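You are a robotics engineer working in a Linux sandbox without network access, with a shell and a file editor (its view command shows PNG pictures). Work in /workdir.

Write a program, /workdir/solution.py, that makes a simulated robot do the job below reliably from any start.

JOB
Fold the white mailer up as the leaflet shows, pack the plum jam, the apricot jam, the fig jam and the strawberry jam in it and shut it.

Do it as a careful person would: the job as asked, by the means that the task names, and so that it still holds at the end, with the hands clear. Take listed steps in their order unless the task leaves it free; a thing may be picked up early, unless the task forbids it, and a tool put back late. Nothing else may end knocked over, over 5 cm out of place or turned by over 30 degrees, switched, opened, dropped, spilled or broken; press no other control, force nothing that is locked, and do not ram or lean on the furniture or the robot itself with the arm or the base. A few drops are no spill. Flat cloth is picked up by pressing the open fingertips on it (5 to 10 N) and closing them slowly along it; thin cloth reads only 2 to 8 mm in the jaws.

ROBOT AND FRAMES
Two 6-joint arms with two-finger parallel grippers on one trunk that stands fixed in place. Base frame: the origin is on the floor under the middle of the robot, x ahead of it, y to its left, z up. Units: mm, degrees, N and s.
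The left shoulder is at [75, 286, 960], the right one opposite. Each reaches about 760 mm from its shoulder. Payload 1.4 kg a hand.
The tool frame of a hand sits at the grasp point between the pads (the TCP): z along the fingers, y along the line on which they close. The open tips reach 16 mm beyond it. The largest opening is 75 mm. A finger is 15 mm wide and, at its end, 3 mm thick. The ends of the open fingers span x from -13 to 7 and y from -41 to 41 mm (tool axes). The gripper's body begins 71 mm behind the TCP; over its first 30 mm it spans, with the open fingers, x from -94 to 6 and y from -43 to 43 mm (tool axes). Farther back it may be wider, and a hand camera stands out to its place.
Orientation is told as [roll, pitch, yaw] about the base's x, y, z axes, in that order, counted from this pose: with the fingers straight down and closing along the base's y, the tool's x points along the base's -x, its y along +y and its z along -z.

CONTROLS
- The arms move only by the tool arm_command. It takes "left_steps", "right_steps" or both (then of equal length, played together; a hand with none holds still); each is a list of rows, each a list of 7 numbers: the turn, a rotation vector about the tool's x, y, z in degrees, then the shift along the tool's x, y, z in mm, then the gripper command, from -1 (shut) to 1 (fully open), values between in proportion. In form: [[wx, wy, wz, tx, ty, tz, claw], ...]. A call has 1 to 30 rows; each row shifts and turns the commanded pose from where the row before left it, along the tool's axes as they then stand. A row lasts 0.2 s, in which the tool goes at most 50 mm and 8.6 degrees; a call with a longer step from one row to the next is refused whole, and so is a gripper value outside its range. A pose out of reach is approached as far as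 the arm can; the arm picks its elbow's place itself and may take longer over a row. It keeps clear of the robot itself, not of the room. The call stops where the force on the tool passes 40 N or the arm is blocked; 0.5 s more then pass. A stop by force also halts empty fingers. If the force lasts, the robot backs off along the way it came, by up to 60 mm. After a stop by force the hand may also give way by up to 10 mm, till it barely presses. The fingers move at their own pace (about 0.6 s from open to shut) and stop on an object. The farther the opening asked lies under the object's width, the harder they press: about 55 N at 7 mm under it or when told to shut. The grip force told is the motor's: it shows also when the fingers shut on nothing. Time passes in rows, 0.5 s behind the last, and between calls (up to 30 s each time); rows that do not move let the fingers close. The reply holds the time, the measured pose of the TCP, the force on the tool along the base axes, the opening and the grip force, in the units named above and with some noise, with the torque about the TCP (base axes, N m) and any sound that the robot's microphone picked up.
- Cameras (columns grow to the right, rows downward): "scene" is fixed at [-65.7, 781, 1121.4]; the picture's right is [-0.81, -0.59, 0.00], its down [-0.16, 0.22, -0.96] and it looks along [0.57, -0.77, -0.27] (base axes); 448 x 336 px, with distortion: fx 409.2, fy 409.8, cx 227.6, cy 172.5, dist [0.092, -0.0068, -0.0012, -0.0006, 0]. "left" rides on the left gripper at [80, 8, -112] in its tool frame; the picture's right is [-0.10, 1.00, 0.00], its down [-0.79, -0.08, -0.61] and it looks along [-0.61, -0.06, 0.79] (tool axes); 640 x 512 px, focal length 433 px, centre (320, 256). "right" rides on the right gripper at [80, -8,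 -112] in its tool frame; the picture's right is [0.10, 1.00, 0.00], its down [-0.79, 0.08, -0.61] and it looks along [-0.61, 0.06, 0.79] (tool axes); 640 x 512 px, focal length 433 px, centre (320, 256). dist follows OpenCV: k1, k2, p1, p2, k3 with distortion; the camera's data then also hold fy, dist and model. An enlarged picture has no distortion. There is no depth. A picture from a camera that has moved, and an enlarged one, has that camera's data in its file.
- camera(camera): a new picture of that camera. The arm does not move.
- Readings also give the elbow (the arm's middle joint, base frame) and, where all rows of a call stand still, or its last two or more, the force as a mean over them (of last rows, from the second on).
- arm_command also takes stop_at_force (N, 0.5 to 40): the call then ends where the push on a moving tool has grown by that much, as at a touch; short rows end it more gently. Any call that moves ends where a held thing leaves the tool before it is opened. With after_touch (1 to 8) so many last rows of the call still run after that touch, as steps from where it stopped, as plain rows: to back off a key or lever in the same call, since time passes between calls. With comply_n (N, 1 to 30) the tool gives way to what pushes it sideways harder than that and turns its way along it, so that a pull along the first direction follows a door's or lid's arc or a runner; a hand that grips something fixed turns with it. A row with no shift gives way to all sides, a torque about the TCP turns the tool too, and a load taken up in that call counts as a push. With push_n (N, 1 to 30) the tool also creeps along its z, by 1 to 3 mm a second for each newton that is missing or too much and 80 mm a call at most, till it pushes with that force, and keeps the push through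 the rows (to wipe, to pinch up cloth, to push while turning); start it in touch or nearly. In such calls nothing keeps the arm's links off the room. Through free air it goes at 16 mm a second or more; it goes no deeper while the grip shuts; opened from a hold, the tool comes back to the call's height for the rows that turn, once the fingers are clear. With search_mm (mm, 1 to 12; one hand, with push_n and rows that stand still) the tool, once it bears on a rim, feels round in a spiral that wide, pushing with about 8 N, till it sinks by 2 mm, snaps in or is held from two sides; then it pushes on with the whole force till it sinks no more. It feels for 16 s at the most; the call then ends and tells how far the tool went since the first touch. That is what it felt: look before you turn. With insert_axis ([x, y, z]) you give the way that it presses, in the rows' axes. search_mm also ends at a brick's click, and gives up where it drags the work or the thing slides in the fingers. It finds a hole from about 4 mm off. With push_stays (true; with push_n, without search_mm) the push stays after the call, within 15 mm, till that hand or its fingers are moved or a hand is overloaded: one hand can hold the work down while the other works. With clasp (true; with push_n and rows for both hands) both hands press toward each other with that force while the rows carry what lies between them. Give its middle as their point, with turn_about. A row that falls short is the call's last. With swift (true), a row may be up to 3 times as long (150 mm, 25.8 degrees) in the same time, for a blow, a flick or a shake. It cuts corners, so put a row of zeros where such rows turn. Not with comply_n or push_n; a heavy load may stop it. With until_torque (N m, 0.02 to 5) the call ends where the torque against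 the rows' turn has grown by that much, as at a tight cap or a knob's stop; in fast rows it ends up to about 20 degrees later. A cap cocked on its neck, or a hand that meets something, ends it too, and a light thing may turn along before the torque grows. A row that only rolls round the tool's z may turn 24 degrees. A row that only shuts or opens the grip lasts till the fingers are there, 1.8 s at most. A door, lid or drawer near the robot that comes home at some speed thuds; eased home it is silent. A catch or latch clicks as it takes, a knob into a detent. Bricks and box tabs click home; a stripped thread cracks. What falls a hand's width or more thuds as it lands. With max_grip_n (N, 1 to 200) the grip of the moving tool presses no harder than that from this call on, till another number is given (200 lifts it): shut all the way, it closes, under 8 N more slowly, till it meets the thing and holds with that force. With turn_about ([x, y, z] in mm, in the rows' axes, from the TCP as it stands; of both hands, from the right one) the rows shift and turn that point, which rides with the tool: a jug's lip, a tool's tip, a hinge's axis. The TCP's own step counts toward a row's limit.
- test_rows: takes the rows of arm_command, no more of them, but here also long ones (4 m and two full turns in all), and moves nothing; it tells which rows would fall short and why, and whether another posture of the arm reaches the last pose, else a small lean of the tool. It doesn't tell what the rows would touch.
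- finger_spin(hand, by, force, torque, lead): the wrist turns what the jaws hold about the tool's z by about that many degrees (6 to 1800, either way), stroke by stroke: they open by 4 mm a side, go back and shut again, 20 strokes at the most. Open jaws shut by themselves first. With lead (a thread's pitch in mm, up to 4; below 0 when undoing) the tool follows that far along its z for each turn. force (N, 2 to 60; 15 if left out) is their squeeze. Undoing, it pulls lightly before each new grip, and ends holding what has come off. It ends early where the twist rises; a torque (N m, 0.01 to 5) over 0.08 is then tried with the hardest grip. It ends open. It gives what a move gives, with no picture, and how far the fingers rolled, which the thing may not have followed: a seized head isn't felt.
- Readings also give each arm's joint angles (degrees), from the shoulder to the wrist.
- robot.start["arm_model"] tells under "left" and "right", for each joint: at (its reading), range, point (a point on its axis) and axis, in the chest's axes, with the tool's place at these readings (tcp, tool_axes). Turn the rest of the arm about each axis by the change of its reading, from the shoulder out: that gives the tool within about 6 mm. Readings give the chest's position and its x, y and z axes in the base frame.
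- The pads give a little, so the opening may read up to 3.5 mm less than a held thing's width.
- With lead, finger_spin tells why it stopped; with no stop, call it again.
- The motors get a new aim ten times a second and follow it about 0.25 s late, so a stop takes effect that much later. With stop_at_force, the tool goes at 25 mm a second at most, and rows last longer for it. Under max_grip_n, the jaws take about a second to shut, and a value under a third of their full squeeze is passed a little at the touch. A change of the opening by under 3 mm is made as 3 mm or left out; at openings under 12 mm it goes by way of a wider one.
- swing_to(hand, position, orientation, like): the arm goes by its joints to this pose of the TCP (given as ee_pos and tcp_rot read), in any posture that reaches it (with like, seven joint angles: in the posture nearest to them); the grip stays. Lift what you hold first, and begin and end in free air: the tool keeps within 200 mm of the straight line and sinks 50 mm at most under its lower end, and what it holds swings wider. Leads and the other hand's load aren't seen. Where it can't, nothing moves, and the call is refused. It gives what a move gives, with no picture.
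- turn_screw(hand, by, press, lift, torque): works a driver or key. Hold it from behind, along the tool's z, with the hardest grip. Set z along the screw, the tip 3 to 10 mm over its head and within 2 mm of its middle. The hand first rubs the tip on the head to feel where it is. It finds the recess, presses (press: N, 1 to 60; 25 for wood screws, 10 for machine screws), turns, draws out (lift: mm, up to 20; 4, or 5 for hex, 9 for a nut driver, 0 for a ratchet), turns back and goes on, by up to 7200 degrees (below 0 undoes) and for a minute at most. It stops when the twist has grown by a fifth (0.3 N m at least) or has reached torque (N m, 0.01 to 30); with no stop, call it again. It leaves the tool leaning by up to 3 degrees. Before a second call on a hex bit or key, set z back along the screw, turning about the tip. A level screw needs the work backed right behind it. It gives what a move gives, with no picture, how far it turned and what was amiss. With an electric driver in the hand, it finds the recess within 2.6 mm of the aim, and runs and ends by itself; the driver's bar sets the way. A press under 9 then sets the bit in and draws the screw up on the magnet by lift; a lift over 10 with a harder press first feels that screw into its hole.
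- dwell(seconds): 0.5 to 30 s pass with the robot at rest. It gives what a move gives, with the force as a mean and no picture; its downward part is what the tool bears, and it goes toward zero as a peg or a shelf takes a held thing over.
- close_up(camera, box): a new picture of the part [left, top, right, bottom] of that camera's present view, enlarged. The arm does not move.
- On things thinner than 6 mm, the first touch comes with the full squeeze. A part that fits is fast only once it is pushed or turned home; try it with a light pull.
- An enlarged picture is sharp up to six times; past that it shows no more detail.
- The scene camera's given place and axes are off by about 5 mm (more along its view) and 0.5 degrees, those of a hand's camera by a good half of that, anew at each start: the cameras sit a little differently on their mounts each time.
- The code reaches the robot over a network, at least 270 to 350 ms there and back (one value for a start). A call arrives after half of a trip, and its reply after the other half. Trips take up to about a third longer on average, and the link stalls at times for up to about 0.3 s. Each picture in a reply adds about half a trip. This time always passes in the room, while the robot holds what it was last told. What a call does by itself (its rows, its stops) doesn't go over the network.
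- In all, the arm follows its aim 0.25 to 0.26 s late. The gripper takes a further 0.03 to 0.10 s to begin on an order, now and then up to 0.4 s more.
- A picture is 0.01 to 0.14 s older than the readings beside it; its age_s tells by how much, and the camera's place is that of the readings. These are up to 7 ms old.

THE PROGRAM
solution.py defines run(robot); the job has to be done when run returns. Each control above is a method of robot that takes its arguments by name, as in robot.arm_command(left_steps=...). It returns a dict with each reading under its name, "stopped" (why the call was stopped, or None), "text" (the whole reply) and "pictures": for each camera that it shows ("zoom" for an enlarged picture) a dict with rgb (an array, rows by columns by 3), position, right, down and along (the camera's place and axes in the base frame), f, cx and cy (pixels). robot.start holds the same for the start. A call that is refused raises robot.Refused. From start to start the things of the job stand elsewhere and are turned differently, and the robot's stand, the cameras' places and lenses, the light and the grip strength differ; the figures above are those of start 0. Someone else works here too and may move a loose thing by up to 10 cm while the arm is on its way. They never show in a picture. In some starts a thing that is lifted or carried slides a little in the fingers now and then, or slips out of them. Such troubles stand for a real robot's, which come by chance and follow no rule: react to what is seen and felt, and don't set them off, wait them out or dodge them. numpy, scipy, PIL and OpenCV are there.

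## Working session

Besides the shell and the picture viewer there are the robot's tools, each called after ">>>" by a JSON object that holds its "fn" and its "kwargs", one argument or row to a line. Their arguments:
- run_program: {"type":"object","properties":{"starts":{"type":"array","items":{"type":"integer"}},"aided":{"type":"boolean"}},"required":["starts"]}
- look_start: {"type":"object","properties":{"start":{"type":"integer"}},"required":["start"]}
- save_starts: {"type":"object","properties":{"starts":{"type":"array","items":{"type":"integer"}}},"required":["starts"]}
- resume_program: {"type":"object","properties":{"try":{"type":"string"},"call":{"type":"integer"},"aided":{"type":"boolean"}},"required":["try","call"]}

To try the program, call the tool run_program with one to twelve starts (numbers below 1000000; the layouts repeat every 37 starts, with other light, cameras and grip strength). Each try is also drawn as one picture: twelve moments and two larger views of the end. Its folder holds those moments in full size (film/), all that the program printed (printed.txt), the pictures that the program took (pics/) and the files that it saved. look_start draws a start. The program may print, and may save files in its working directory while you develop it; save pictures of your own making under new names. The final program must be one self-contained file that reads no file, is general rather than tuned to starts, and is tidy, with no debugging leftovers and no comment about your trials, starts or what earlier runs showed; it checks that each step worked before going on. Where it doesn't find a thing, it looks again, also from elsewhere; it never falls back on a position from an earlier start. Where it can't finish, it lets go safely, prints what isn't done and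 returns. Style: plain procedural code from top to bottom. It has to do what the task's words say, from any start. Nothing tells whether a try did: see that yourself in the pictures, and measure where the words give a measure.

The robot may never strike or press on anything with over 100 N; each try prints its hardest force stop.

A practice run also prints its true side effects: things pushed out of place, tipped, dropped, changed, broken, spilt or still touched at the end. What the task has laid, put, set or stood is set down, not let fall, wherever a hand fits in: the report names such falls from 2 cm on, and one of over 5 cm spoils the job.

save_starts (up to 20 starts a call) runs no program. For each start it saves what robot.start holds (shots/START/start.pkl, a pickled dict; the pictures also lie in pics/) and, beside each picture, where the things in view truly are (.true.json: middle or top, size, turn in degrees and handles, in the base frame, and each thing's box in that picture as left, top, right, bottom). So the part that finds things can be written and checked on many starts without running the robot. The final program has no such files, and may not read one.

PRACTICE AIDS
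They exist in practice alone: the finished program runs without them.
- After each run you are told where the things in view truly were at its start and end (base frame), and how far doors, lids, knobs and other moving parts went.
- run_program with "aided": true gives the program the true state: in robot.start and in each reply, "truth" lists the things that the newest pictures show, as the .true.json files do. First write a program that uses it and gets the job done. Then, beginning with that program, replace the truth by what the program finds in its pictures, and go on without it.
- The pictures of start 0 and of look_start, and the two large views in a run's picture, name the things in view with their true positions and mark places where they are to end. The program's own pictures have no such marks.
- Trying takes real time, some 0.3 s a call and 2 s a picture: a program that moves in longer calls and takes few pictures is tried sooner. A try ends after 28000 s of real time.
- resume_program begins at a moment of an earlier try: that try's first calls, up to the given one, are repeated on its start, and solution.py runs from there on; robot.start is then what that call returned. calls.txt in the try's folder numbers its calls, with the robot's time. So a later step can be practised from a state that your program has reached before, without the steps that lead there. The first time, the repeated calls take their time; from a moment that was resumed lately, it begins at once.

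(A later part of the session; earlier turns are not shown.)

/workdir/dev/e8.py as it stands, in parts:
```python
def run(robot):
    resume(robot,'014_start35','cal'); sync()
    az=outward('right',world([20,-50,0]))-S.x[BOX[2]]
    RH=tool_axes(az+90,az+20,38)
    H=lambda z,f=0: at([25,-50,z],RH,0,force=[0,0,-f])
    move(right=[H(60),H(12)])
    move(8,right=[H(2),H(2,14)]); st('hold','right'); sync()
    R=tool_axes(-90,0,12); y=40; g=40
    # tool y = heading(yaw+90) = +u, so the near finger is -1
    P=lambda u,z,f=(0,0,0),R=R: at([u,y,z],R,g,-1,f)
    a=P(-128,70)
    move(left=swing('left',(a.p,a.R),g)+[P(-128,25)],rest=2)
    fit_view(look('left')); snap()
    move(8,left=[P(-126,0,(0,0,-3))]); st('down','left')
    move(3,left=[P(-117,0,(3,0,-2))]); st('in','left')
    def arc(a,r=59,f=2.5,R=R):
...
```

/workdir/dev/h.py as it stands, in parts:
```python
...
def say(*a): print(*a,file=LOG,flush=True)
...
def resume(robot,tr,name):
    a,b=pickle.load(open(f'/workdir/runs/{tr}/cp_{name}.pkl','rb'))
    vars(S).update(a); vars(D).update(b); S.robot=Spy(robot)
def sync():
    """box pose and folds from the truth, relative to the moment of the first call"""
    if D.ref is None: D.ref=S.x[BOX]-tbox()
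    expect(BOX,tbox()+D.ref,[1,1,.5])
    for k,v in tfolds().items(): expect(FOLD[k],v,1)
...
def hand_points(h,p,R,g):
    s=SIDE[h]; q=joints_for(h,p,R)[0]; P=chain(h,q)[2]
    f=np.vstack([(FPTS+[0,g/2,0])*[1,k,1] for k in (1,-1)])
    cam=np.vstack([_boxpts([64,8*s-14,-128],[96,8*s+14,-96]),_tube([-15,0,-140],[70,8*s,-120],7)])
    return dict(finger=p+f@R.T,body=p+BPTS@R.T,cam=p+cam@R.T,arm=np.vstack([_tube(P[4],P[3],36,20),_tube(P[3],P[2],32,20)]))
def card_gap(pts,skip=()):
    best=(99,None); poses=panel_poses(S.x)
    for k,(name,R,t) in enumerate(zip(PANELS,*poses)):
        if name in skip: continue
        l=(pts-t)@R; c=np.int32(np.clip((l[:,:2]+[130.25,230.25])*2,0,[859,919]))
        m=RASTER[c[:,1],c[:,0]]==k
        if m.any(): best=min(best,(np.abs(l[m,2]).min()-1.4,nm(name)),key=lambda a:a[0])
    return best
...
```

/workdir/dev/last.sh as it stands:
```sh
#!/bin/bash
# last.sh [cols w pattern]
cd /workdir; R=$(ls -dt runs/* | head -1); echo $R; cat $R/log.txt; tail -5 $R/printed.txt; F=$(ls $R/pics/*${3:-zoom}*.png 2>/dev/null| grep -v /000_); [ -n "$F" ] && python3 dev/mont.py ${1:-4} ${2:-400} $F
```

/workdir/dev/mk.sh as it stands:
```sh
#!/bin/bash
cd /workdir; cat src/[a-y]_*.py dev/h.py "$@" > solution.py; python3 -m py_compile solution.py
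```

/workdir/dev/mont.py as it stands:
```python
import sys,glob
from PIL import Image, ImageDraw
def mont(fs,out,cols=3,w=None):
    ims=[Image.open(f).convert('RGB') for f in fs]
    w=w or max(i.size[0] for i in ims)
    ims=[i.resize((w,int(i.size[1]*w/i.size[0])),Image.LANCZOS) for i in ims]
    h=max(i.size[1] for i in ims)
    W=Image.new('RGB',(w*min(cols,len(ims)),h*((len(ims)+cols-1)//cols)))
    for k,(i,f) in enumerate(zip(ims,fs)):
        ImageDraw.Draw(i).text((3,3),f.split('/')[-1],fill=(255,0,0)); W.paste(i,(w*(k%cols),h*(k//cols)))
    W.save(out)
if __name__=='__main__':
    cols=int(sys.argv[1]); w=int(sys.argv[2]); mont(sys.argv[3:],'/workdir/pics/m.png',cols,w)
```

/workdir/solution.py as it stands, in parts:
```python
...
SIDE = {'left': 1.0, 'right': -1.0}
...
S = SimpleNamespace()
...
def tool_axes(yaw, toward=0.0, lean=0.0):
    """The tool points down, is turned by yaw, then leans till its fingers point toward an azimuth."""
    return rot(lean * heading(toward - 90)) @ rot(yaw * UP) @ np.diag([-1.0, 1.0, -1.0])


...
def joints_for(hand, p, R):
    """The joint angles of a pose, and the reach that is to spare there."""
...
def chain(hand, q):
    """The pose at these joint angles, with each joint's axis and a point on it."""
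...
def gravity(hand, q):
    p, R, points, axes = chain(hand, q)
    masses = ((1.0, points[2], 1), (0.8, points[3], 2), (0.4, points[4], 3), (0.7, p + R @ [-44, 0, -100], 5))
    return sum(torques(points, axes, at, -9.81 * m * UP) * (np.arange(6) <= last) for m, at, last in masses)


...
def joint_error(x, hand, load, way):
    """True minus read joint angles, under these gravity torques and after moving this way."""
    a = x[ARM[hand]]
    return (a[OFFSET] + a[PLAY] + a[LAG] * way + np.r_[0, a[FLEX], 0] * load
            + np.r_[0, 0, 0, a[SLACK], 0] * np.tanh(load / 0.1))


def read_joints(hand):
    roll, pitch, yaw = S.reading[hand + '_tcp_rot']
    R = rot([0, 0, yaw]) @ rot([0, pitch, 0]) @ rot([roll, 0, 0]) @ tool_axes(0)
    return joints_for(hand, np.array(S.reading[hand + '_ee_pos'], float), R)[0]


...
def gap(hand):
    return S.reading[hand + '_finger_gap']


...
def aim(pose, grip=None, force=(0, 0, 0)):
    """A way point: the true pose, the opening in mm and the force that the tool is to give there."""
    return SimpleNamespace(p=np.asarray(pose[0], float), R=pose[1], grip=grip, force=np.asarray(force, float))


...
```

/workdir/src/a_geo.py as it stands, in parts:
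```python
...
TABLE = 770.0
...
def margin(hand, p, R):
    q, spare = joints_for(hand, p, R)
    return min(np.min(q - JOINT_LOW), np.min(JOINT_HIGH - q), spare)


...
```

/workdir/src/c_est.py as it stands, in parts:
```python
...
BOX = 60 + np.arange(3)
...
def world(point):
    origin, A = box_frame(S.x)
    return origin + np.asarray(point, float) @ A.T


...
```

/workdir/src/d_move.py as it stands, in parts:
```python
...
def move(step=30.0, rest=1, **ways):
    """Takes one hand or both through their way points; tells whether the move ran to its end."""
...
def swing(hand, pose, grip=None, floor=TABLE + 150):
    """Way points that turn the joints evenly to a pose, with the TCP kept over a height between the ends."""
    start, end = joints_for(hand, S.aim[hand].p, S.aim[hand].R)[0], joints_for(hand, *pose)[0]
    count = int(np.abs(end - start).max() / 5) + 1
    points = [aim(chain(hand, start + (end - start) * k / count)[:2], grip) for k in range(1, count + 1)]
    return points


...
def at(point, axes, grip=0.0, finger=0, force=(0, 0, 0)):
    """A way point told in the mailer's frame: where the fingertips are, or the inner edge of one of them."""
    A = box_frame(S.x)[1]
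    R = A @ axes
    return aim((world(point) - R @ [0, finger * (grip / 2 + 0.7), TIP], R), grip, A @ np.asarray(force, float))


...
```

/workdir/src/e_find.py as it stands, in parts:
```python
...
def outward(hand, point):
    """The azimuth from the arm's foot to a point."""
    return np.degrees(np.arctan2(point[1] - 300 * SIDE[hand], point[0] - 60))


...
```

```bash
cd /workdir
sed -i 's/at(\[25,-50,z\]/at([30,-110,z]/; s/y=40; g=40/y=60; g=40/; s/tool_axes(az+90,az+20,38)/tool_axes(az+100,az+20,32)/' dev/e8.py
cat > dev/dry.py <<'E'
"""dry run of a script against a fake robot that goes where it is told"""
import sys,os,numpy as np
src=open('/workdir/solution.py').read(); os.chdir('/tmp'); exec(src)
LOG=sys.stdout
class Fake:
    start={}
    def reply(s):
        r=dict(S.reading,stopped=None,text='')
        r.pop('truth',None)
        for h in SIDE:
            a=S.aim[h]; q=joints_for(h,a.p,a.R)[0]; p,R=chain(h,q-joint_error(S.x,h,gravity(h,q),S.way[h]))[:2]
            from scipy.spatial.transform import Rotation as Ro
            r[h+'_ee_pos']=p; r[h+'_tcp_rot']=Ro.from_matrix(R@tool_axes(0)).as_euler('xyz',degrees=True); r[h+'_finger_gap']=a.grip
        return r
    def arm_command(s,**k): return s.reply()
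    dwell=arm_command
def look(h): return None
def fit_view(*a,**k): return 1
def snap(*a,**k): pass
def st(*a): pass
def checkpoint(n): pass
run(Fake())
print('dry ok')
E
dev/mk.sh dev/e8.py; python3 dev/dry.py
```

```text
dry ok
```

>>> {"fn": "resume_program", "kwargs": {
  "try": "014_start35",
  "call": 34,
  "aided": true
}}

```text
start 35: the program ran to its end; ended at 127 s after 22 calls; force stops 0; side effects: jam box right side is still touched; picture: runs/016_start35/film.png
truly, at the start (base frame, mm): white mailer middle [388.0, 149.0, 771.0], turned -86.0 degrees; plum jam middle [497.0, -108.0, 799.0], turned -120.0 degrees; white mailer inside top [392.0, 149.0, 773.0], turned -86.0 degrees; apricot jam middle [443.0, -167.0, 799.0], turned -144.0 degrees; fig jam middle [502.0, -221.0, 799.0], turned -120.0 degrees; strawberry jam middle [556.0, -162.0, 799.0], turned -144.0 degrees; white mailer front wall middle [300.0, 142.0, 771.0], turned to 0.0 degrees (shut 90.0, open 0.0); white mailer right front ear middle [309.0, 32.0, 771.0], turned to -0.0 degrees (shut 90.0, open 0.0); white mailer right inner wall middle [402.0, -40.0, 771.0], turned to 0.0 degrees (shut 90.0, open 0.0); white mailer right wall top middle [400.0, -6.0, 771.0], turned to 0.0 degrees (shut 90.0, open 0.0); white mailer right outer wall middle [397.0, 29.0, 771.0], turned to -0.0 degrees (shut 90.0, open 0.0); jam tray middle [499.0, -164.0, 776.0], turned -132.0 degrees; white mailer left front ear middle [293.0, 252.0, 771.0], turned to -0.0 degrees (shut 90.0, open 0.0); white mailer left outer wall middle [379.0, 268.0, 771.0], turned to -0.0 degrees (shut 90.0, open 0.0); white mailer back wall middle [477.0, 155.0, 771.0], turned to -0.0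 degrees (shut 90.0, open 0.0); white mailer right back ear middle [484.0, 45.0, 771.0], turned to 0.0 degrees (shut 90.0, open 0.0)
truly, at the end (base frame, mm): white mailer middle [392.0, 150.0, 772.0], turned -87.0 degrees; plum jam middle [497.0, -108.0, 799.0], turned -120.0 degrees; white mailer inside top [396.0, 151.0, 773.0], turned -87.0 degrees; fig jam middle [502.0, -221.0, 799.0], turned -120.0 degrees; strawberry jam middle [556.0, -162.0, 799.0], turned -144.0 degrees; white mailer right outer wall middle [398.0, 31.0, 771.0], turned to -0.0 degrees (shut 90.0, open 0.0); white mailer right wall top middle [401.0, -4.0, 771.0], turned to 0.4 degrees (shut 90.0, open 0.0); white mailer right back ear middle [485.0, 45.0, 772.0], turned to 0.0 degrees (shut 90.0, open 0.0); white mailer right inner wall middle [402.0, -38.0, 772.0], turned to -0.0 degrees (shut 90.0, open 0.0); white mailer left front ear middle [298.0, 256.0, 772.0], turned to -0.0 degrees (shut 90.0, open 0.0); white mailer front wall middle [303.0, 145.0, 772.0], turned to -0.0 degrees (shut 90.0, open 0.0); white mailer right front ear middle [310.0, 35.0, 772.0], turned to 0.0 degrees (shut 90.0, open 0.0); white mailer left outer wall middle [385.0, 270.0, 772.0], turned to -0.0 degrees (shut 90.0, open 0.0); white mailer back wall middle [481.0, 156.0, 772.0], turned to 0.0 degrees (shut 90.0, open 0.0); white mailer left wall top middle [383.0, 305.0, 772.0], turned to -0.0 degrees (shut 90.0, open 0.0); white mailer right lid wing middle [574.0, 60.0, 772.0], turned to 0.0 degrees (shut 90.0, open 0.0)
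truly, parts that move: white mailer front wall turns from 90 (shut) to 0 (open) degrees: 0 at the start, 0 to 0 on the way, -0 at the end; white mailer right front ear turns from 90 (shut) to 0 (open) degrees: -0 at the start, -0 to -0 on the way, 0 at the end; white mailer right inner wall turns from 90 (shut) to 0 (open) degrees: 0 at the start, 0 to 0 on the way, -0 at the end; white mailer right wall top turns from 90 (shut) to 0 (open) degrees: 0 at the start, 0 to 0.4 on the way, 0.4 at the end; white mailer right outer wall turns from 90 (shut) to 0 (open) degrees: -0 at the start, -0 to -0 on the way, -0 at the end; white mailer left front ear turns from 90 (shut) to 0 (open) degrees: -0 at the start, -0 to -0 on the way, -0 at the end; white mailer left outer wall turns from 90 (shut) to 0 (open) degrees: -0 at the start, -0 to -0 on the way, -0 at the end; white mailer back wall turns from 90 (shut) to 0 (open) degrees: -0 at the start, -0 to -0 on the way, 0 at the end
```

```bash
cd /workdir; dev/last.sh
```

```text
runs/016_start35
36 hold r [  25.  -116.    -6.2] e [-5.  -6.  -8.2] F [-3.3 -2.9 19.9] g 0.0  B[388. 149.   4.]
39 fit l 0.83 hand in box moved [ 1.1 -1.3  0.5] box [387.6 156.2   4.6] true [388. 149.   4.]
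41 down l [-110.6   61.4    2.8] e [-4.8  1.4 -1.5] F [0.2 0.8 1.7] g 40.0  B[388. 149.   4.]
42 in l [-95.8  58.5   4.9] e [ 0.9 -1.5  0.6] F [-2.8  0.9 -0.1] g 40.3  B[391. 150.   4.]
43 a5 l [-89.2  56.1  10.8] e [ 7.  -3.9  1.4] F [-0.3 -0.2 -0.7] g 40.0  B[391. 150.   3.]
44 a10 l [-87.8  55.3  15.4] e [ 7.8 -4.7  0.9] F [-0.3 -0.4 -1.4] g 40.0  B[391. 150.   3.]
45 a20 l [-85.3  55.1  26.2] e [ 7.9 -4.9  1.6] F [ 0.1 -0.8 -1.8] g 40.0  B[391. 150.   3.]
46 a30 l [-81.3  56.   35.1] e [ 7.8 -4.   1.1] F [ 0.  -0.9 -1.3] g 40.0  B[391. 150.   3.]
47 a45 l [-72.9  58.1  47.7] e [ 7.1 -1.9  1.2] F [-0.3 -0.3 -0.4] g 40.0  B[391. 150.   3.]
== checkpoint a45 call 48
49 a90 l [-38.1  59.8  66.2] e [ 0.6 -0.2  1.5] F [-1.9  1.3 -0.3] g 40.0  B[391. 150.   3.]
51 a90 l [-39.1  61.1  57.6] e [-0.5  1.1  1.9] F [ 0.3 -1.   0.9] g 40.0  B[391. 150.   3.]
52 back75 l [-50.5  59.9  58.1] e [ 2.3 -0.1 -0.4] F [ 1.5 -0.7 -0.1] g 40.0  B[391. 150.   3.]
53 back60 l [-66.6  61.4  52.6] e [-0.7  1.4 -0. ] F [ 1.8 -0.9  0.2] g 40.0  B[391. 150.   3.]
54 back45 l [-77.6  61.6  42.5] e [-0.5  1.6 -1.1] F [ 1.8 -1.3  0.2] g 40.0  B[392. 150.   3.]
55 5s  B[392. 150.   3.]
== checkpoint b call 56
```

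View /workdir/pics/m.png

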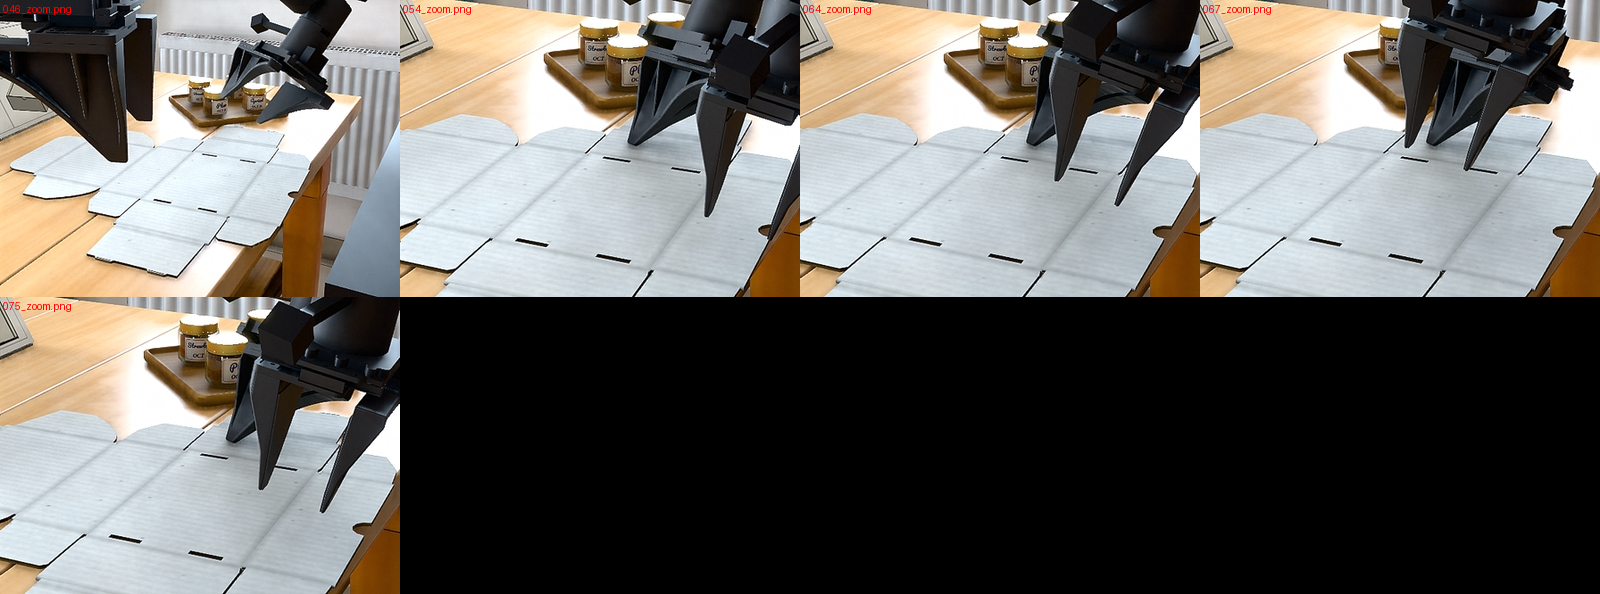

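```bash
cd /workdir
cat >> dev/h.py <<'E'
def best_holder(h,spots,path,z=2,grip=0,n=5,cap=30):
    """holder postures (mailer frame) ranked by clearance from the worker's path"""
    o='left' if h=='right' else 'right'
    W=cKDTree(np.vstack([np.vstack(list(hand_points(o,a.p,a.R,a.grip).values())) for a in path]))
    out=[]
    for sp in spots:
      az=outward(h,world([*sp,0]))-S.x[BOX[2]]
      for dy in range(-120,121,15):
        for dt in range(-60,61,15):
          for lean in (0,10,20,30,40,50):
            yaw,tw=round((az+dy)/5)*5,round((az+dt)/5)*5
            a=at([*sp[:2],sp[2] if len(sp)>2 else z],tool_axes(yaw,tw,lean),grip); m=margin(h,a.p,a.R)
            if m<12 or (lean==0 and dt): continue
            v=hand_points(h,a.p,a.R,grip); rest=np.vstack([v['body'],v['cam']])
            d=W.query(np.vstack(list(v.values()))[::2],distance_upper_bound=99)[0].min()
            c=min(rest[:,2].min()-TABLE-15,card_gap(rest)[0],np.maximum(rest[:,0]-130,rest[:,2]-900).min())
            out.append((min(d,c,cap)-lean/10-abs(dt)/30,sp,yaw,tw,lean,round(d),round(c),round(m)))
    for r in sorted(out,reverse=True)[:n]: say('holder',r[1:])
E
cat > dev/e8.py <<'E'
def run(robot):
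    resume(robot,'014_start35','cal'); sync()
    R=tool_axes(-90,0,8); y=30; g=40
    P=lambda u,z,f=(0,0,0),R=R: at([u,y,z],R,g,-1,f)
    def arc(a,r=61,f=2.5,R=R):
        c,s=np.cos(np.radians(a)),np.sin(np.radians(a))
        return P(-57.5-r*c-1.4*s,1.4+r*s-1.4*c,(f*c,0,0),R)
    best_holder('right',[(45,y),(90,y)],[arc(a) for a in (0,30,60,90,120)])
E
dev/mk.sh dev/e8.py; time python3 dev/dry.py
```

```text
holder ((90, 30), 0, 60, 40, 12, 24, 21)
holder ((90, 30), 0, 60, 50, 17, 8, 53)
holder ((90, 30), -15, 60, 40, 6, 20, 27)
holder ((90, 30), 15, 60, 40, 6, 19, 17)
holder ((90, 30), 15, 75, 50, 34, 8, 24)
dry ok
real	0m4.501s
user	0m4.480s
sys	0m0.092s
```

```bash
cd /workdir
cat > dev/e8.py <<'E'
def run(robot):
    resume(robot,'014_start35','cal'); sync()
    R=tool_axes(-90,0,8); y=30; g=40
    P=lambda u,z,f=(0,0,0),R=R: at([u,y,z],R,g,-1,f)
    def arc(a,r=61,f=2.5,R=R):
        c,s=np.cos(np.radians(a)),np.sin(np.radians(a))
        return P(-57.5-r*c-1.4*s,1.4+r*s-1.4*c,(f*c,0,0),R)
    RH=tool_axes(15,75,42)
    H=lambda z,f=0,b=0: at([95,y,z],RH,0,force=[-b,0,-f])
    a=H(70); move(right=swing('right',(a.p,a.R),0)+[H(12)])
    move(8,right=[H(2),H(2,14)]); st('hold','right'); sync()
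    a=P(-128,70)
    move(left=swing('left',(a.p,a.R),g)+[P(-128,25)],rest=2)
    fit_view(look('left'))
    move(8,left=[P(-124,-1,(0,0,-2))]); st('down','left')
    checkpoint('down')
    move(3,left=[P(-119,-1,(6,0,-2))],right=[H(2,14,5)]); st('in','left','right')
    for a in (2,5,10,20,30,45):
        move(3,left=[arc(a,f=6)]); st(f'a{a}','left')
    snap()
    checkpoint('a45')
    move(3,left=[arc(a) for a in (60,75,90)],right=[H(2,14,0)]); st('a90','left'); snap()
    move(3,left=[arc(90,50,0)]); st('a90','left')
    for a in (75,60,45):
        move(3,left=[arc(a,55,0)]); st(f'back{a}','left')
    S.robot.dwell(seconds=5); st('5s'); snap()
    checkpoint('b')
E
dev/mk.sh dev/e8.py; python3 dev/dry.py
```

```text
   margin right [478.1 183.  793.9] (array([41.1, 86.4, 13.8, 44.6, 65.4, 29.5]), np.float64(-4.021194129623609))Traceback (most recent call last):
  File "/workdir/dev/dry.py", line 22, in <module>
    run(Fake())
    ~~~^^^^^^^^
  File "<string>", line 764, in run
  File "<string>", line 736, in move
  File "<string>", line 538, in move
Unfinished: the right arm cannot reach where it has to go
```

>>> {"fn": "resume_program", "kwargs": {
  "try": "014_start35",
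  "call": 34,
  "aided": true
}}

```text
start 35: the program crashed; ended at 79 s after 0 calls; force stops 0; side effects: none; picture: runs/017_start35/film.png
truly, at the start (base frame, mm): white mailer middle [388.0, 149.0, 771.0], turned -86.0 degrees; plum jam middle [497.0, -108.0, 799.0], turned -120.0 degrees; white mailer inside top [392.0, 149.0, 773.0], turned -86.0 degrees; apricot jam middle [443.0, -167.0, 799.0], turned -144.0 degrees; fig jam middle [502.0, -221.0, 799.0], turned -120.0 degrees; strawberry jam middle [556.0, -162.0, 799.0], turned -144.0 degrees; white mailer front wall middle [300.0, 142.0, 771.0], turned to 0.0 degrees (shut 90.0, open 0.0); white mailer right front ear middle [309.0, 32.0, 771.0], turned to -0.0 degrees (shut 90.0, open 0.0); white mailer right inner wall middle [402.0, -40.0, 771.0], turned to 0.0 degrees (shut 90.0, open 0.0); white mailer right wall top middle [400.0, -6.0, 771.0], turned to 0.0 degrees (shut 90.0, open 0.0); white mailer right outer wall middle [397.0, 29.0, 771.0], turned to -0.0 degrees (shut 90.0, open 0.0); jam tray middle [499.0, -164.0, 776.0], turned -132.0 degrees; white mailer left front ear middle [293.0, 252.0, 771.0], turned to -0.0 degrees (shut 90.0, open 0.0); white mailer left outer wall middle [379.0, 268.0, 771.0], turned to -0.0 degrees (shut 90.0, open 0.0); white mailer back wall middle [477.0, 155.0, 771.0], turned to -0.0 degrees (shut 90.0, open 0.0); white mailer right back ear middle [484.0, 45.0, 771.0], turned to 0.0 degrees (shut 90.0, open 0.0)
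truly, at the end (base frame, mm): white mailer middle [388.0, 149.0, 771.0], turned -86.0 degrees; plum jam middle [497.0, -108.0, 799.0], turned -120.0 degrees; white mailer inside top [392.0, 149.0, 773.0], turned -86.0 degrees; apricot jam middle [443.0, -167.0, 799.0], turned -144.0 degrees; fig jam middle [502.0, -221.0, 799.0], turned -120.0 degrees; strawberry jam middle [556.0, -162.0, 799.0], turned -144.0 degrees; white mailer right outer wall middle [397.0, 29.0, 771.0], turned to -0.0 degrees (shut 90.0, open 0.0); white mailer right wall top middle [400.0, -6.0, 771.0], turned to 0.0 degrees (shut 90.0, open 0.0); white mailer right front ear middle [309.0, 32.0, 771.0], turned to -0.0 degrees (shut 90.0, open 0.0); white mailer right inner wall middle [402.0, -40.0, 771.0], turned to 0.0 degrees (shut 90.0, open 0.0); white mailer right back ear middle [484.0, 45.0, 771.0], turned to 0.0 degrees (shut 90.0, open 0.0); white mailer front wall middle [300.0, 142.0, 771.0], turned to 0.0 degrees (shut 90.0, open 0.0); white mailer back wall middle [477.0, 155.0, 771.0], turned to -0.0 degrees (shut 90.0, open 0.0); white mailer right lid wing middle [572.0, 62.0, 771.0], turned to 0.0 degrees (shut 90.0, open 0.0); white mailer lid middle [564.0, 162.0, 771.0], turned to -0.0 degrees (shut 90.0, open 0.0); jam tray middle [499.0, -164.0, 776.0], turned -132.0 degrees
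truly, parts that move: white mailer front wall turns from 90 (shut) to 0 (open) degrees: 0 at the start, 0 to 0 on the way, 0 at the end; white mailer right front ear turns from 90 (shut) to 0 (open) degrees: -0 at the start, -0 to -0 on the way, -0 at the end; white mailer right inner wall turns from 90 (shut) to 0 (open) degrees: 0 at the start, 0 to 0 on the way, 0 at the end; white mailer right wall top turns from 90 (shut) to 0 (open) degrees: 0 at the start, 0 to 0 on the way, 0 at the end; white mailer right outer wall turns from 90 (shut) to 0 (open) degrees: -0 at the start, -0 to -0 on the way, -0 at the end; white mailer left front ear turns from 90 (shut) to 0 (open) degrees: -0 at the start, -0 to -0 on the way, -0 at the end; white mailer left outer wall turns from 90 (shut) to 0 (open) degrees: -0 at the start, -0 to -0 on the way, -0 at the end; white mailer back wall turns from 90 (shut) to 0 (open) degrees: -0 at the start, -0 to -0 on the way, -0 at the end
Traceback (most recent call last):
  File "solution.py", line 764, in run
    a=H(70); move(right=swing('right',(a.p,a.R),0)+[H(12)])
             ~~~~^^^^^^^^^^^^^^^^^^^^^^^^^^^^^^^^^^^^^^^^^^
  File "solution.py", line 736, in move
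    return _move(step,rest,**ways)
  File "solution.py", line 538, in move
    raise Unfinished(f'the {hand} arm cannot reach where it has to go')
<run_path>.Unfinished: the right arm cannot reach where it has to go
```

```bash
cd /workdir; dev/last.sh
```

```text
runs/017_start35
   margin right [478.1 183.  793.9] (array([41.1, 86.4, 13.8, 44.6, 65.4, 29.5]), np.float64(-4.021194129623609))
  File "solution.py", line 736, in move
    return _move(step,rest,**ways)
  File "solution.py", line 538, in move
    raise Unfinished(f'the {hand} arm cannot reach where it has to go')
<run_path>.Unfinished: the right arm cannot reach where it has to go
```

```bash
cd /workdir
sed -i 's/at(\[95,y,z\]/at([72,y,z]/; s/tool_axes(15,75,42)/tool_axes(10,75,43)/' dev/e8.py
dev/mk.sh dev/e8.py; python3 dev/dry.py
```

```text
dry ok
```

>>> {"fn": "resume_program", "kwargs": {
  "try": "014_start35",
  "call": 34,
  "aided": true
}}

```text
start 35: the program ran to its end; ended at 129 s after 21 calls; force stops 0; side effects: jam box back is still touched; picture: runs/018_start35/film.png
truly, at the start (base frame, mm): white mailer middle [388.0, 149.0, 771.0], turned -86.0 degrees; plum jam middle [497.0, -108.0, 799.0], turned -120.0 degrees; white mailer inside top [392.0, 149.0, 773.0], turned -86.0 degrees; apricot jam middle [443.0, -167.0, 799.0], turned -144.0 degrees; fig jam middle [502.0, -221.0, 799.0], turned -120.0 degrees; strawberry jam middle [556.0, -162.0, 799.0], turned -144.0 degrees; white mailer front wall middle [300.0, 142.0, 771.0], turned to 0.0 degrees (shut 90.0, open 0.0); white mailer right front ear middle [309.0, 32.0, 771.0], turned to -0.0 degrees (shut 90.0, open 0.0); white mailer right inner wall middle [402.0, -40.0, 771.0],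 turned to 0.0 degrees (shut 90.0, open 0.0); white mailer right wall top middle [400.0, -6.0, 771.0], turned to 0.0 degrees (shut 90.0, open 0.0); white mailer right outer wall middle [397.0, 29.0, 771.0], turned to -0.0 degrees (shut 90.0, open 0.0); jam tray middle [499.0, -164.0, 776.0], turned -132.0 degrees; white mailer left front ear middle [293.0, 252.0, 771.0], turned to -0.0 degrees (shut 90.0, open 0.0); white mailer left outer wall middle [379.0, 268.0, 771.0], turned to -0.0 degrees (shut 90.0, open 0.0); white mailer back wall middle [477.0, 155.0, 771.0], turned to -0.0 degrees (shut 90.0, open 0.0); white mailer right back ear middle [484.0, 45.0, 771.0], turned to 0.0 degrees (shut 90.0, open 0.0)
truly, at the end (base frame, mm): white mailer middle [388.0, 149.0, 772.0], turned -86.0 degrees; plum jam middle [497.0, -108.0, 799.0], turned -120.0 degrees; white mailer inside top [392.0, 150.0, 773.0], turned -86.0 degrees; fig jam middle [502.0, -221.0, 799.0], turned -120.0 degrees; strawberry jam middle [556.0, -162.0, 799.0], turned -144.0 degrees; white mailer back wall middle [477.0, 156.0, 771.0], turned to 0.1 degrees (shut 90.0, open 0.0); white mailer front wall middle [300.0, 143.0, 772.0], turned to 0.4 degrees (shut 90.0, open 0.0); white mailer left back ear middle [467.0, 266.0, 772.0], turned to 0.0 degrees (shut 90.0, open 0.0); white mailer left front ear middle [293.0, 253.0, 772.0], turned to -0.0 degrees (shut 90.0, open 0.0); white mailer lid middle [564.0, 162.0, 771.0], turned to -0.0 degrees (shut 90.0, open 0.0); white mailer left outer wall middle [379.0, 269.0, 772.0], turned to 0.3 degrees (shut 90.0, open 0.0); white mailer right back ear middle [484.0, 46.0, 772.0], turned to 0.0 degrees (shut 90.0, open 0.0); white mailer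 left lid wing middle [557.0, 262.0, 772.0], turned to 0.0 degrees (shut 90.0, open 0.0); white mailer right front ear middle [309.0, 33.0, 772.0], turned to -0.0 degrees (shut 90.0, open 0.0); white mailer right outer wall middle [397.0, 30.0, 772.0], turned to 0.3 degrees (shut 90.0, open 0.0); white mailer left wall top middle [377.0, 304.0, 772.0], turned to -0.0 degrees (shut 90.0, open 0.0)
truly, parts that move: white mailer front wall turns from 90 (shut) to 0 (open) degrees: 0 at the start, 0 to 3.7 on the way, 0.4 at the end; white mailer right front ear turns from 90 (shut) to 0 (open) degrees: -0 at the start, -0 to -0 on the way, -0 at the end; white mailer right inner wall turns from 90 (shut) to 0 (open) degrees: 0 at the start, 0 to 0 on the way, 0 at the end; white mailer right wall top turns from 90 (shut) to 0 (open) degrees: 0 at the start, 0 to 0 on the way, 0 at the end; white mailer right outer wall turns from 90 (shut) to 0 (open) degrees: -0 at the start, -0 to 0.9 on the way, 0.3 at the end; white mailer left front ear turns from 90 (shut) to 0 (open) degrees: -0 at the start, -0 to -0 on the way, -0 at the end; white mailer left outer wall turns from 90 (shut) to 0 (open) degrees: -0 at the start, -0 to 1 on the way, 0.3 at the end; white mailer back wall turns from 90 (shut) to 0 (open) degrees: -0 at the start, -0 to 8.4 on the way, 0.1 at the end
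```

```bash
cd /workdir; dev/last.sh
```

```text
runs/018_start35
36 hold r [67.5 26.8 -6.9] e [-4.5 -3.2 -8.9] F [ 1.2 -1.9 16.9] g 0.0  B[388. 149.   4.]
38 fit l 0.74 hand in box moved [ 0.3 -1.   0. ] box [387.6 156.3   4.4] true [388. 149.   4.]
39 down l [-105.7   29.8    2.6] e [-2.2 -0.2  0.7] F [-0.9 -0.5  0.6] g 40.0  B[388. 149.   4.]
== checkpoint down call 39
40 in l [-97.9  27.7   2.8] e [ 0.6 -2.3  0.9] F [-5.8  0.6  1. ] g 40.6 r [65.1 27.4 -7.1] e [-6.9 -2.6 -9.1] F [ 5.4 -3.4 17.4] g 0.0  B[388. 149.   4.]
41 a2 l [-97.6  27.4   4.6] e [ 0.4 -2.6 -0.4] F [-4.9 -0.3 -1.8] g 40.6  B[388. 149.   4.] tilt1 z772.0
42 a5 l [-97.6  27.4   7.5] e [ 0.3 -2.6 -0.7] F [-4.3  0.8 -1.6] g 40.6  B[388. 149.   4.] tilt1 z773.0
43 a10 l [-97.5  27.5  12.9] e [-0.1 -2.5 -0.6] F [-4.9  1.1 -1.6] g 40.6 back=3 B[388. 149.   4.] tilt3 z774.0
44 a20 l [-96.1  28.   23.8] e [-1.3 -2.   0. ] F [-6.2 -0.8 -2.3] g 40.6 front=2 back=6 B[389. 149.   4.] tilt6 z777.0
45 a30 l [-94.5  28.2  32.1] e [-4.  -1.8 -1.5] F [-6.1 -1.6 -1.5] g 40.6 front=4 back=8 B[389. 149.   4.] tilt8 z780.0
46 a45 l [-66.   24.1  48.2] e [15.1 -5.9  1.8] F [-0.  -0.5 -0.6] g 40.0  B[388. 149.   4.]
== checkpoint a45 call 47
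48 a90 l [-37.8  29.1  66. ] e [ 0.6 -0.9  0.8] F [-1.9  1.5 -0.2] g 40.0  B[388. 149.   4.]
50 a90 l [-38.8  30.4  56.4] e [-0.4  0.4  2.2] F [-0.4  0.1  0.6] g 40.0  B[388. 149.   4.]
51 back75 l [-52.   32.4  56.3] e [ 0.6  2.4 -0.7] F [ 1.8 -0.3  0.1] g 40.0  B[388. 149.   4.]
52 back60 l [-66.6  31.5  50.4] e [-0.9  1.5 -0.8] F [ 1.4 -1.1  0.4] g 40.0  B[388. 149.   4.]
53 back45 l [-78.5  31.2  41.7] e [-1.7  1.2 -0.5] F [ 2.4 -0.3 -1.4] g 40.0  B[388. 149.   4.]
54 5s  B[388. 149.   4.]
== checkpoint b call 55
```

```bash
cd /workdir
sed -i 's/at(\[72,y,z\]/at([35,y-25,z]/; s/tool_axes(10,75,43)/tool_axes(15,85,43)/' dev/e8.py
dev/mk.sh dev/e8.py; python3 dev/dry.py
```

```text
dry ok
```

>>> {"fn": "resume_program", "kwargs": {
  "try": "014_start35",
  "call": 34,
  "aided": true
}}

```text
start 35: the program ran to its end; ended at 129 s after 21 calls; force stops 0; side effects: jam box is still touched; picture: runs/019_start35/film.png
truly, at the start (base frame, mm): white mailer middle [388.0, 149.0, 771.0], turned -86.0 degrees; plum jam middle [497.0, -108.0, 799.0], turned -120.0 degrees; white mailer inside top [392.0, 149.0, 773.0], turned -86.0 degrees; apricot jam middle [443.0, -167.0, 799.0], turned -144.0 degrees; fig jam middle [502.0, -221.0, 799.0], turned -120.0 degrees; strawberry jam middle [556.0, -162.0, 799.0], turned -144.0 degrees; white mailer front wall middle [300.0, 142.0, 771.0], turned to 0.0 degrees (shut 90.0, open 0.0); white mailer right front ear middle [309.0, 32.0, 771.0], turned to -0.0 degrees (shut 90.0, open 0.0); white mailer right inner wall middle [402.0, -40.0, 771.0], turned to 0.0 degrees (shut 90.0, open 0.0); white mailer right wall top middle [400.0, -6.0, 771.0], turned to 0.0 degrees (shut 90.0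, open 0.0); white mailer right outer wall middle [397.0, 29.0, 771.0], turned to -0.0 degrees (shut 90.0, open 0.0); jam tray middle [499.0, -164.0, 776.0], turned -132.0 degrees; white mailer left front ear middle [293.0, 252.0, 771.0], turned to -0.0 degrees (shut 90.0, open 0.0); white mailer left outer wall middle [379.0, 268.0, 771.0], turned to -0.0 degrees (shut 90.0, open 0.0); white mailer back wall middle [477.0, 155.0, 771.0], turned to -0.0 degrees (shut 90.0, open 0.0); white mailer right back ear middle [484.0, 45.0, 771.0], turned to 0.0 degrees (shut 90.0, open 0.0)
truly, at the end (base frame, mm): white mailer middle [388.0, 149.0, 771.0], turned -86.0 degrees; plum jam middle [497.0, -108.0, 799.0], turned -120.0 degrees; white mailer inside top [392.0, 149.0, 773.0], turned -86.0 degrees; fig jam middle [502.0, -221.0, 799.0], turned -120.0 degrees; strawberry jam middle [556.0, -162.0, 799.0], turned -144.0 degrees; white mailer back wall middle [477.0, 155.0, 772.0], turned to 0.0 degrees (shut 90.0, open 0.0); white mailer front wall middle [300.0, 142.0, 772.0], turned to 0.5 degrees (shut 90.0, open 0.0); white mailer left front ear middle [293.0, 253.0, 772.0], turned to -0.0 degrees (shut 90.0, open 0.0); white mailer right back ear middle [484.0, 45.0, 772.0], turned to 0.0 degrees (shut 90.0, open 0.0); white mailer right outer wall middle [397.0, 29.0, 771.0], turned to 0.0 degrees (shut 90.0, open 0.0); white mailer left back ear middle [467.0, 266.0, 772.0], turned to 0.0 degrees (shut 90.0, open 0.0); white mailer left outer wall middle [379.0, 269.0, 771.0], turned to 0.0 degrees (shut 90.0, open 0.0); white mailer lid middle [564.0, 162.0, 772.0], turned to -0.0 degrees (shut 90.0, open 0.0); white mailer right wall top middle [399.0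, -5.0, 772.0], turned to -0.0 degrees (shut 90.0, open 0.0); white mailer right front ear middle [309.0, 32.0, 772.0], turned to -0.0 degrees (shut 90.0, open 0.0); white mailer left wall top middle [377.0, 303.0, 772.0], turned to -0.0 degrees (shut 90.0, open 0.0)
truly, parts that move: white mailer front wall turns from 90 (shut) to 0 (open) degrees: 0 at the start, 0 to 3.4 on the way, 0.5 at the end; white mailer right front ear turns from 90 (shut) to 0 (open) degrees: -0 at the start, -0 to -0 on the way, -0 at the end; white mailer right inner wall turns from 90 (shut) to 0 (open) degrees: 0 at the start, 0 to 0 on the way, 0 at the end; white mailer right wall top turns from 90 (shut) to 0 (open) degrees: 0 at the start, 0 to 0 on the way, -0 at the end; white mailer right outer wall turns from 90 (shut) to 0 (open) degrees: -0 at the start, -0 to -0 on the way, 0 at the end; white mailer left front ear turns from 90 (shut) to 0 (open) degrees: -0 at the start, -0 to -0 on the way, -0 at the end; white mailer left outer wall turns from 90 (shut) to 0 (open) degrees: -0 at the start, -0 to -0 on the way, 0 at the end; white mailer back wall turns from 90 (shut) to 0 (open) degrees: -0 at the start, -0 to -0 on the way, 0 at the end
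```

```bash
cd /workdir; dev/last.sh
```

```text
runs/019_start35
36 hold r [30.2  1.9 -5.9] e [-4.8 -3.1 -7.9] F [ 2.  -1.8 16.6] g 0.0  B[388. 149.   4.]
38 fit l 0.75 hand in box moved [ 0.6 -1.   0.1] box [387.6 156.2   4.5] true [388. 149.   4.]
39 down l [-106.1   30.     2.8] e [-2.6  0.   0.9] F [-0.8 -0.6  0.6] g 40.0  B[388. 149.   4.]
== checkpoint down call 39
40 in l [-97.6  27.5   2.6] e [ 0.9 -2.5  0.7] F [-6.7  1.2  1.7] g 40.6 r [27.6  1.8 -6.2] e [-7.4 -3.2 -8.2] F [ 5.6 -3.3 17.6] g 0.0  B[388. 149.   4.]
41 a2 l [-97.4  27.2   4.4] e [ 0.6 -2.8 -0.6] F [-4.   0.5 -1.4] g 40.6  B[388. 149.   4.]
42 a5 l [-97.1  27.4   6.8] e [ 0.8 -2.6 -1.4] F [-4.7 -0.3 -2. ] g 40.6 front=3 B[388. 149.   4.]
43 a10 l [-79.4  21.6  17. ] e [17.9 -8.4  3.5] F [-0.4 -0.2 -0.9] g 40.0  B[388. 149.   4.]
44 a20 l [-75.1  20.8  27.4] e [19.7 -9.2  3.6] F [-0.5 -0.4 -2. ] g 40.0  B[388. 149.   4.]
45 a30 l [-71.8  22.5  36.9] e [18.7 -7.5  3.4] F [ 0.1 -0.9 -1.3] g 40.0  B[388. 149.   4.]
46 a45 l [-65.3  25.6  48.7] e [15.8 -4.4  2.3] F [-0.  -0.5 -0.6] g 40.0  B[388. 149.   4.]
== checkpoint a45 call 47
48 a90 l [-38.1  29.1  65.5] e [ 0.3 -0.9  0.2] F [-2.   1.5 -0.3] g 40.0  B[388. 149.   4.]
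50 a90 l [-39.1  30.5  57. ] e [-0.7  0.5  2.7] F [-0.3  0.3  0.6] g 40.0  B[388. 149.   4.]
51 back75 l [-52.4  32.2  56. ] e [ 0.1  2.2 -1.1] F [ 2.1 -0.5 -0.9] g 40.0  B[388. 149.   4.]
52 back60 l [-67.1  31.4  50.3] e [-1.4  1.4 -0.9] F [ 2.3 -0.5 -0.1] g 40.0  B[388. 149.   4.]
53 back45 l [-78.6  31.4  41.7] e [-1.7  1.4 -0.5] F [ 1.2 -0.6  0.4] g 40.0  B[388. 149.   4.]
54 5s  B[388. 149.   4.]
== checkpoint b call 55
```

```bash
cd /workdir
cat > dev/e9.py <<'E'
def run(robot):
    resume(robot,'014_start35','cal'); sync()
    R=tool_axes(0,-90,12); g=50
    P=lambda v,z,f=(0,0,0),R=R: at([0,v,z],R,g,1,f)
    def arc(a,r=126.5,f=2.5,R=R):
        c,s=np.cos(np.radians(a)),np.sin(np.radians(a))
        return P(88.2+r*c+1.4*s,1.4+r*s-1.4*c,(0,-f*c,0),R)
    RH=tool_axes(0,85,38)
    H=lambda z,f=0,b=0: at([0,-55,z],RH,0,force=[0,b,-f])
    a=H(70); move(right=swing('right',(a.p,a.R),0)+[H(12)])
    move(8,right=[H(2),H(2,15)]); st('hold','right'); sync()
    a=P(224,70)
    move(left=swing('left',(a.p,a.R),g)+[P(224,25)],rest=2)
    fit_view(look('left'))
    move(8,left=[P(220,-1,(0,0,-2))]); st('down','left')
    checkpoint('down')
    move(3,left=[P(215,-1,(0,-5,-2))],right=[H(2,15,3)]); st('in','left','right')
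    for a in (2,4,7,10,15,20):
        move(3,left=[arc(a,f=4)]); st(f'a{a}','left')
    snap(150)
    for a in (30,45):
        move(3,left=[arc(a,f=2)],right=[H(2,15,1)]); st(f'a{a}','left')
    snap(150)
    checkpoint('a45')
E
dev/mk.sh dev/e9.py; python3 dev/dry.py
```

```text
dry ok
```

>>> {"fn": "resume_program", "kwargs": {
  "try": "014_start35",
  "call": 34,
  "aided": true
}}

```text
start 35: the program ran to its end; ended at 114 s after 16 calls; force stops 0; side effects: jam box is still touched; picture: runs/020_start35/film.png
truly, at the start (base frame, mm): white mailer middle [388.0, 149.0, 771.0], turned -86.0 degrees; plum jam middle [497.0, -108.0, 799.0], turned -120.0 degrees; white mailer inside top [392.0, 149.0, 773.0], turned -86.0 degrees; apricot jam middle [443.0, -167.0, 799.0], turned -144.0 degrees; fig jam middle [502.0, -221.0, 799.0], turned -120.0 degrees; strawberry jam middle [556.0, -162.0, 799.0], turned -144.0 degrees; white mailer front wall middle [300.0, 142.0, 771.0], turned to 0.0 degrees (shut 90.0, open 0.0); white mailer right front ear middle [309.0, 32.0, 771.0], turned to -0.0 degrees (shut 90.0, open 0.0); white mailer right inner wall middle [402.0, -40.0, 771.0], turned to 0.0 degrees (shut 90.0, open 0.0); white mailer right wall top middle [400.0, -6.0, 771.0], turned to 0.0 degrees (shut 90.0, open 0.0); white mailer right outer wall middle [397.0, 29.0, 771.0], turned to -0.0 degrees (shut 90.0, open 0.0); jam tray middle [499.0, -164.0, 776.0], turned -132.0 degrees; white mailer left front ear middle [293.0, 252.0, 771.0], turned to -0.0 degrees (shut 90.0, open 0.0); white mailer left outer wall middle [379.0, 268.0, 771.0], turned to -0.0 degrees (shut 90.0, open 0.0); white mailer back wall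 middle [477.0, 155.0, 771.0], turned to -0.0 degrees (shut 90.0, open 0.0); white mailer right back ear middle [484.0, 45.0, 771.0], turned to 0.0 degrees (shut 90.0, open 0.0)
truly, at the end (base frame, mm): white mailer middle [388.0, 149.0, 771.0], turned -86.0 degrees; white mailer inside top [392.0, 149.0, 773.0], turned -86.0 degrees; apricot jam middle [443.0, -167.0, 799.0], turned -144.0 degrees; fig jam middle [502.0, -221.0, 799.0], turned -120.0 degrees; white mailer right outer wall middle [397.0, 29.0, 771.0], turned to 0.0 degrees (shut 90.0, open 0.0); white mailer right wall top middle [399.0, -5.0, 772.0], turned to -0.0 degrees (shut 90.0, open 0.0); white mailer right front ear middle [309.0, 33.0, 772.0], turned to 0.0 degrees (shut 90.0, open 0.0); white mailer right back ear middle [484.0, 45.0, 772.0], turned to 0.0 degrees (shut 90.0, open 0.0); white mailer left wall top middle [377.0, 304.0, 772.0], turned to 0.2 degrees (shut 90.0, open 0.0); white mailer front wall middle [300.0, 143.0, 771.0], turned to 0.0 degrees (shut 90.0, open 0.0); white mailer left inner wall middle [375.0, 338.0, 772.0], turned to 0.3 degrees (shut 90.0, open 0.0); white mailer back wall middle [477.0, 156.0, 772.0], turned to 0.0 degrees (shut 90.0, open 0.0); white mailer left outer wall middle [380.0, 269.0, 771.0], turned to -0.0 degrees (shut 90.0, open 0.0); white mailer right inner wall middle [402.0, -40.0, 772.0], turned to -0.0 degrees (shut 90.0, open 0.0); white mailer left front ear middle [293.0, 253.0, 772.0], turned to -0.0 degrees (shut 90.0, open 0.0); white mailer left back ear middle [468.0, 266.0, 772.0], turned to -0.0 degrees (shut 90.0, open 0.0)
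truly, parts that move: white mailer front wall turns from 90 (shut) to 0 (open) degrees: 0 at the start, 0 to 0 on the way, 0 at the end; white mailer right front ear turns from 90 (shut) to 0 (open) degrees: -0 at the start, -0 to -0 on the way, 0 at the end; white mailer right inner wall turns from 90 (shut) to 0 (open) degrees: 0 at the start, 0 to 0 on the way, -0 at the end; white mailer right wall top turns from 90 (shut) to 0 (open) degrees: 0 at the start, 0 to 0 on the way, -0 at the end; white mailer right outer wall turns from 90 (shut) to 0 (open) degrees: -0 at the start, -0 to -0 on the way, 0 at the end; white mailer left front ear turns from 90 (shut) to 0 (open) degrees: -0 at the start, -0 to -0 on the way, -0 at the end; white mailer left outer wall turns from 90 (shut) to 0 (open) degrees: -0 at the start, -0 to 5.1 on the way, -0 at the end; white mailer back wall turns from 90 (shut) to 0 (open) degrees: -0 at the start, -0 to -0 on the way, 0 at the end
```

```bash
cd /workdir; dev/last.sh 3 520
```

```text
runs/020_start35
36 hold r [ -4.5 -59.3  -6.2] e [-4.5 -4.3 -8.2] F [-0.2 -1.7 14.7] g 0.0  B[388. 149.   4.]
38 fit l 0.75 hand in box moved [ 1.9 -4.7  0.7] box [387.4 156.8   4.6] true [388. 149.   4.]
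39 down l [  0.8 195.6   5.3] e [0.8 0.7 0.9] F [-1.3 -0.3  0.6] g 50.1  B[388. 149.   4.]
== checkpoint down call 39
40 in l [ -1.7 188.3   4.2] e [-1.7 -1.6 -0.2] F [0.7 5.1 1.7] g 50.4 r [ -5.2 -60.2  -4.3] e [-5.2 -5.2 -6.3] F [-0.2 -7.7 18. ] g 0.0  B[388. 149.   4.]
41 a2 l [ -1.8 188.4   8.1] e [-1.8 -1.2 -1.6] F [ 0.7  4.9 -0.9] g 50.4  B[388. 149.   4.]
42 a4 l [ -1.6 188.3  11.3] e [-1.6 -1.  -2.9] F [ 0.   3.8 -1.1] g 50.4 oL=2 B[388. 149.   4.]
43 a7 l [ -2.  187.9  19.3] e [-2.  -0.9 -1.4] F [-0.6  2.8 -1.2] g 50.4 oL=4 tL=3 iL=2 B[388. 149.   4.]
44 a10 l [ -1.6 186.5  25.6] e [-1.6 -1.4 -1.7] F [ 0.   3.1 -1. ] g 50.4 oL=5 tL=4 iL=4 B[388. 149.   4.]
45 a15 l [ -1.4 178.2  37.5] e [-1.4 -7.4 -0.6] F [ 0.7 -0.4 -1.5] g 50.1  B[388. 149.   4.]
46 a20 l [ -1.7 175.1  47.9] e [-1.7 -7.3 -0.8] F [ 0.3  0.6 -1.1] g 50.1  B[388. 149.   4.]
48 a30 l [ -1.2 168.5  67.9] e [-1.2 -4.8 -0.9] F [ 0.1  0.2 -1.1] g 50.1  B[388. 149.   4.]
49 a45 l [  0.4 149.6  93.6] e [ 0.4 -3.9 -1.6] F [ 0.8  0.7 -1.2] g 50.1  B[388. 149.   4.]
== checkpoint a45 call 50
```

```bash
cd /workdir
cat > dev/e8.py <<'E'
def run(robot):
    resume(robot,'019_start35','down')
    y=30; g=40
    def P(u,z,f=(0,0,0),t=14,d=0):
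        R=tool_axes(-90,0,t); return at(np.array([u,y,z])+d*R[:,2],R,g,-1,f)
    def arc(a,f=0,fz=0,r=62.5,d=12,t=14):
        c,s=np.cos(np.radians(a)),np.sin(np.radians(a))
        return P(-57.5-r*c-1.4*s,1.4+r*s-1.4*c,(f,0,fz),t,d)
    RH=tool_axes(15,85,43)
    H=lambda z,f=0,b=0: at([35,y-25,z],RH,0,force=[-b,0,-f])
    move(4,left=[P(-130,0),P(-130,0,d=12)]); st('below','left')
    move(3,left=[arc(0,8)],right=[H(2,16,6)]); st('in','left','right')
    for a in (3,6,10,15,20,30,45):
        move(3,left=[arc(a,8 if a<25 else 5)]); st(f'a{a}','left')
    snap()
    checkpoint('a45')
    move(3,left=[arc(45,0)],right=[H(2,16,1)]); st('a45','left')
    for a in (35,25):
        move(3,left=[arc(a,0,r=66)]); st(f'back{a}','left')
    S.robot.dwell(seconds=5); st('5s'); snap()
    checkpoint('b')
E
dev/mk.sh dev/e8.py; python3 dev/dry.py
```

```text
dry ok
```

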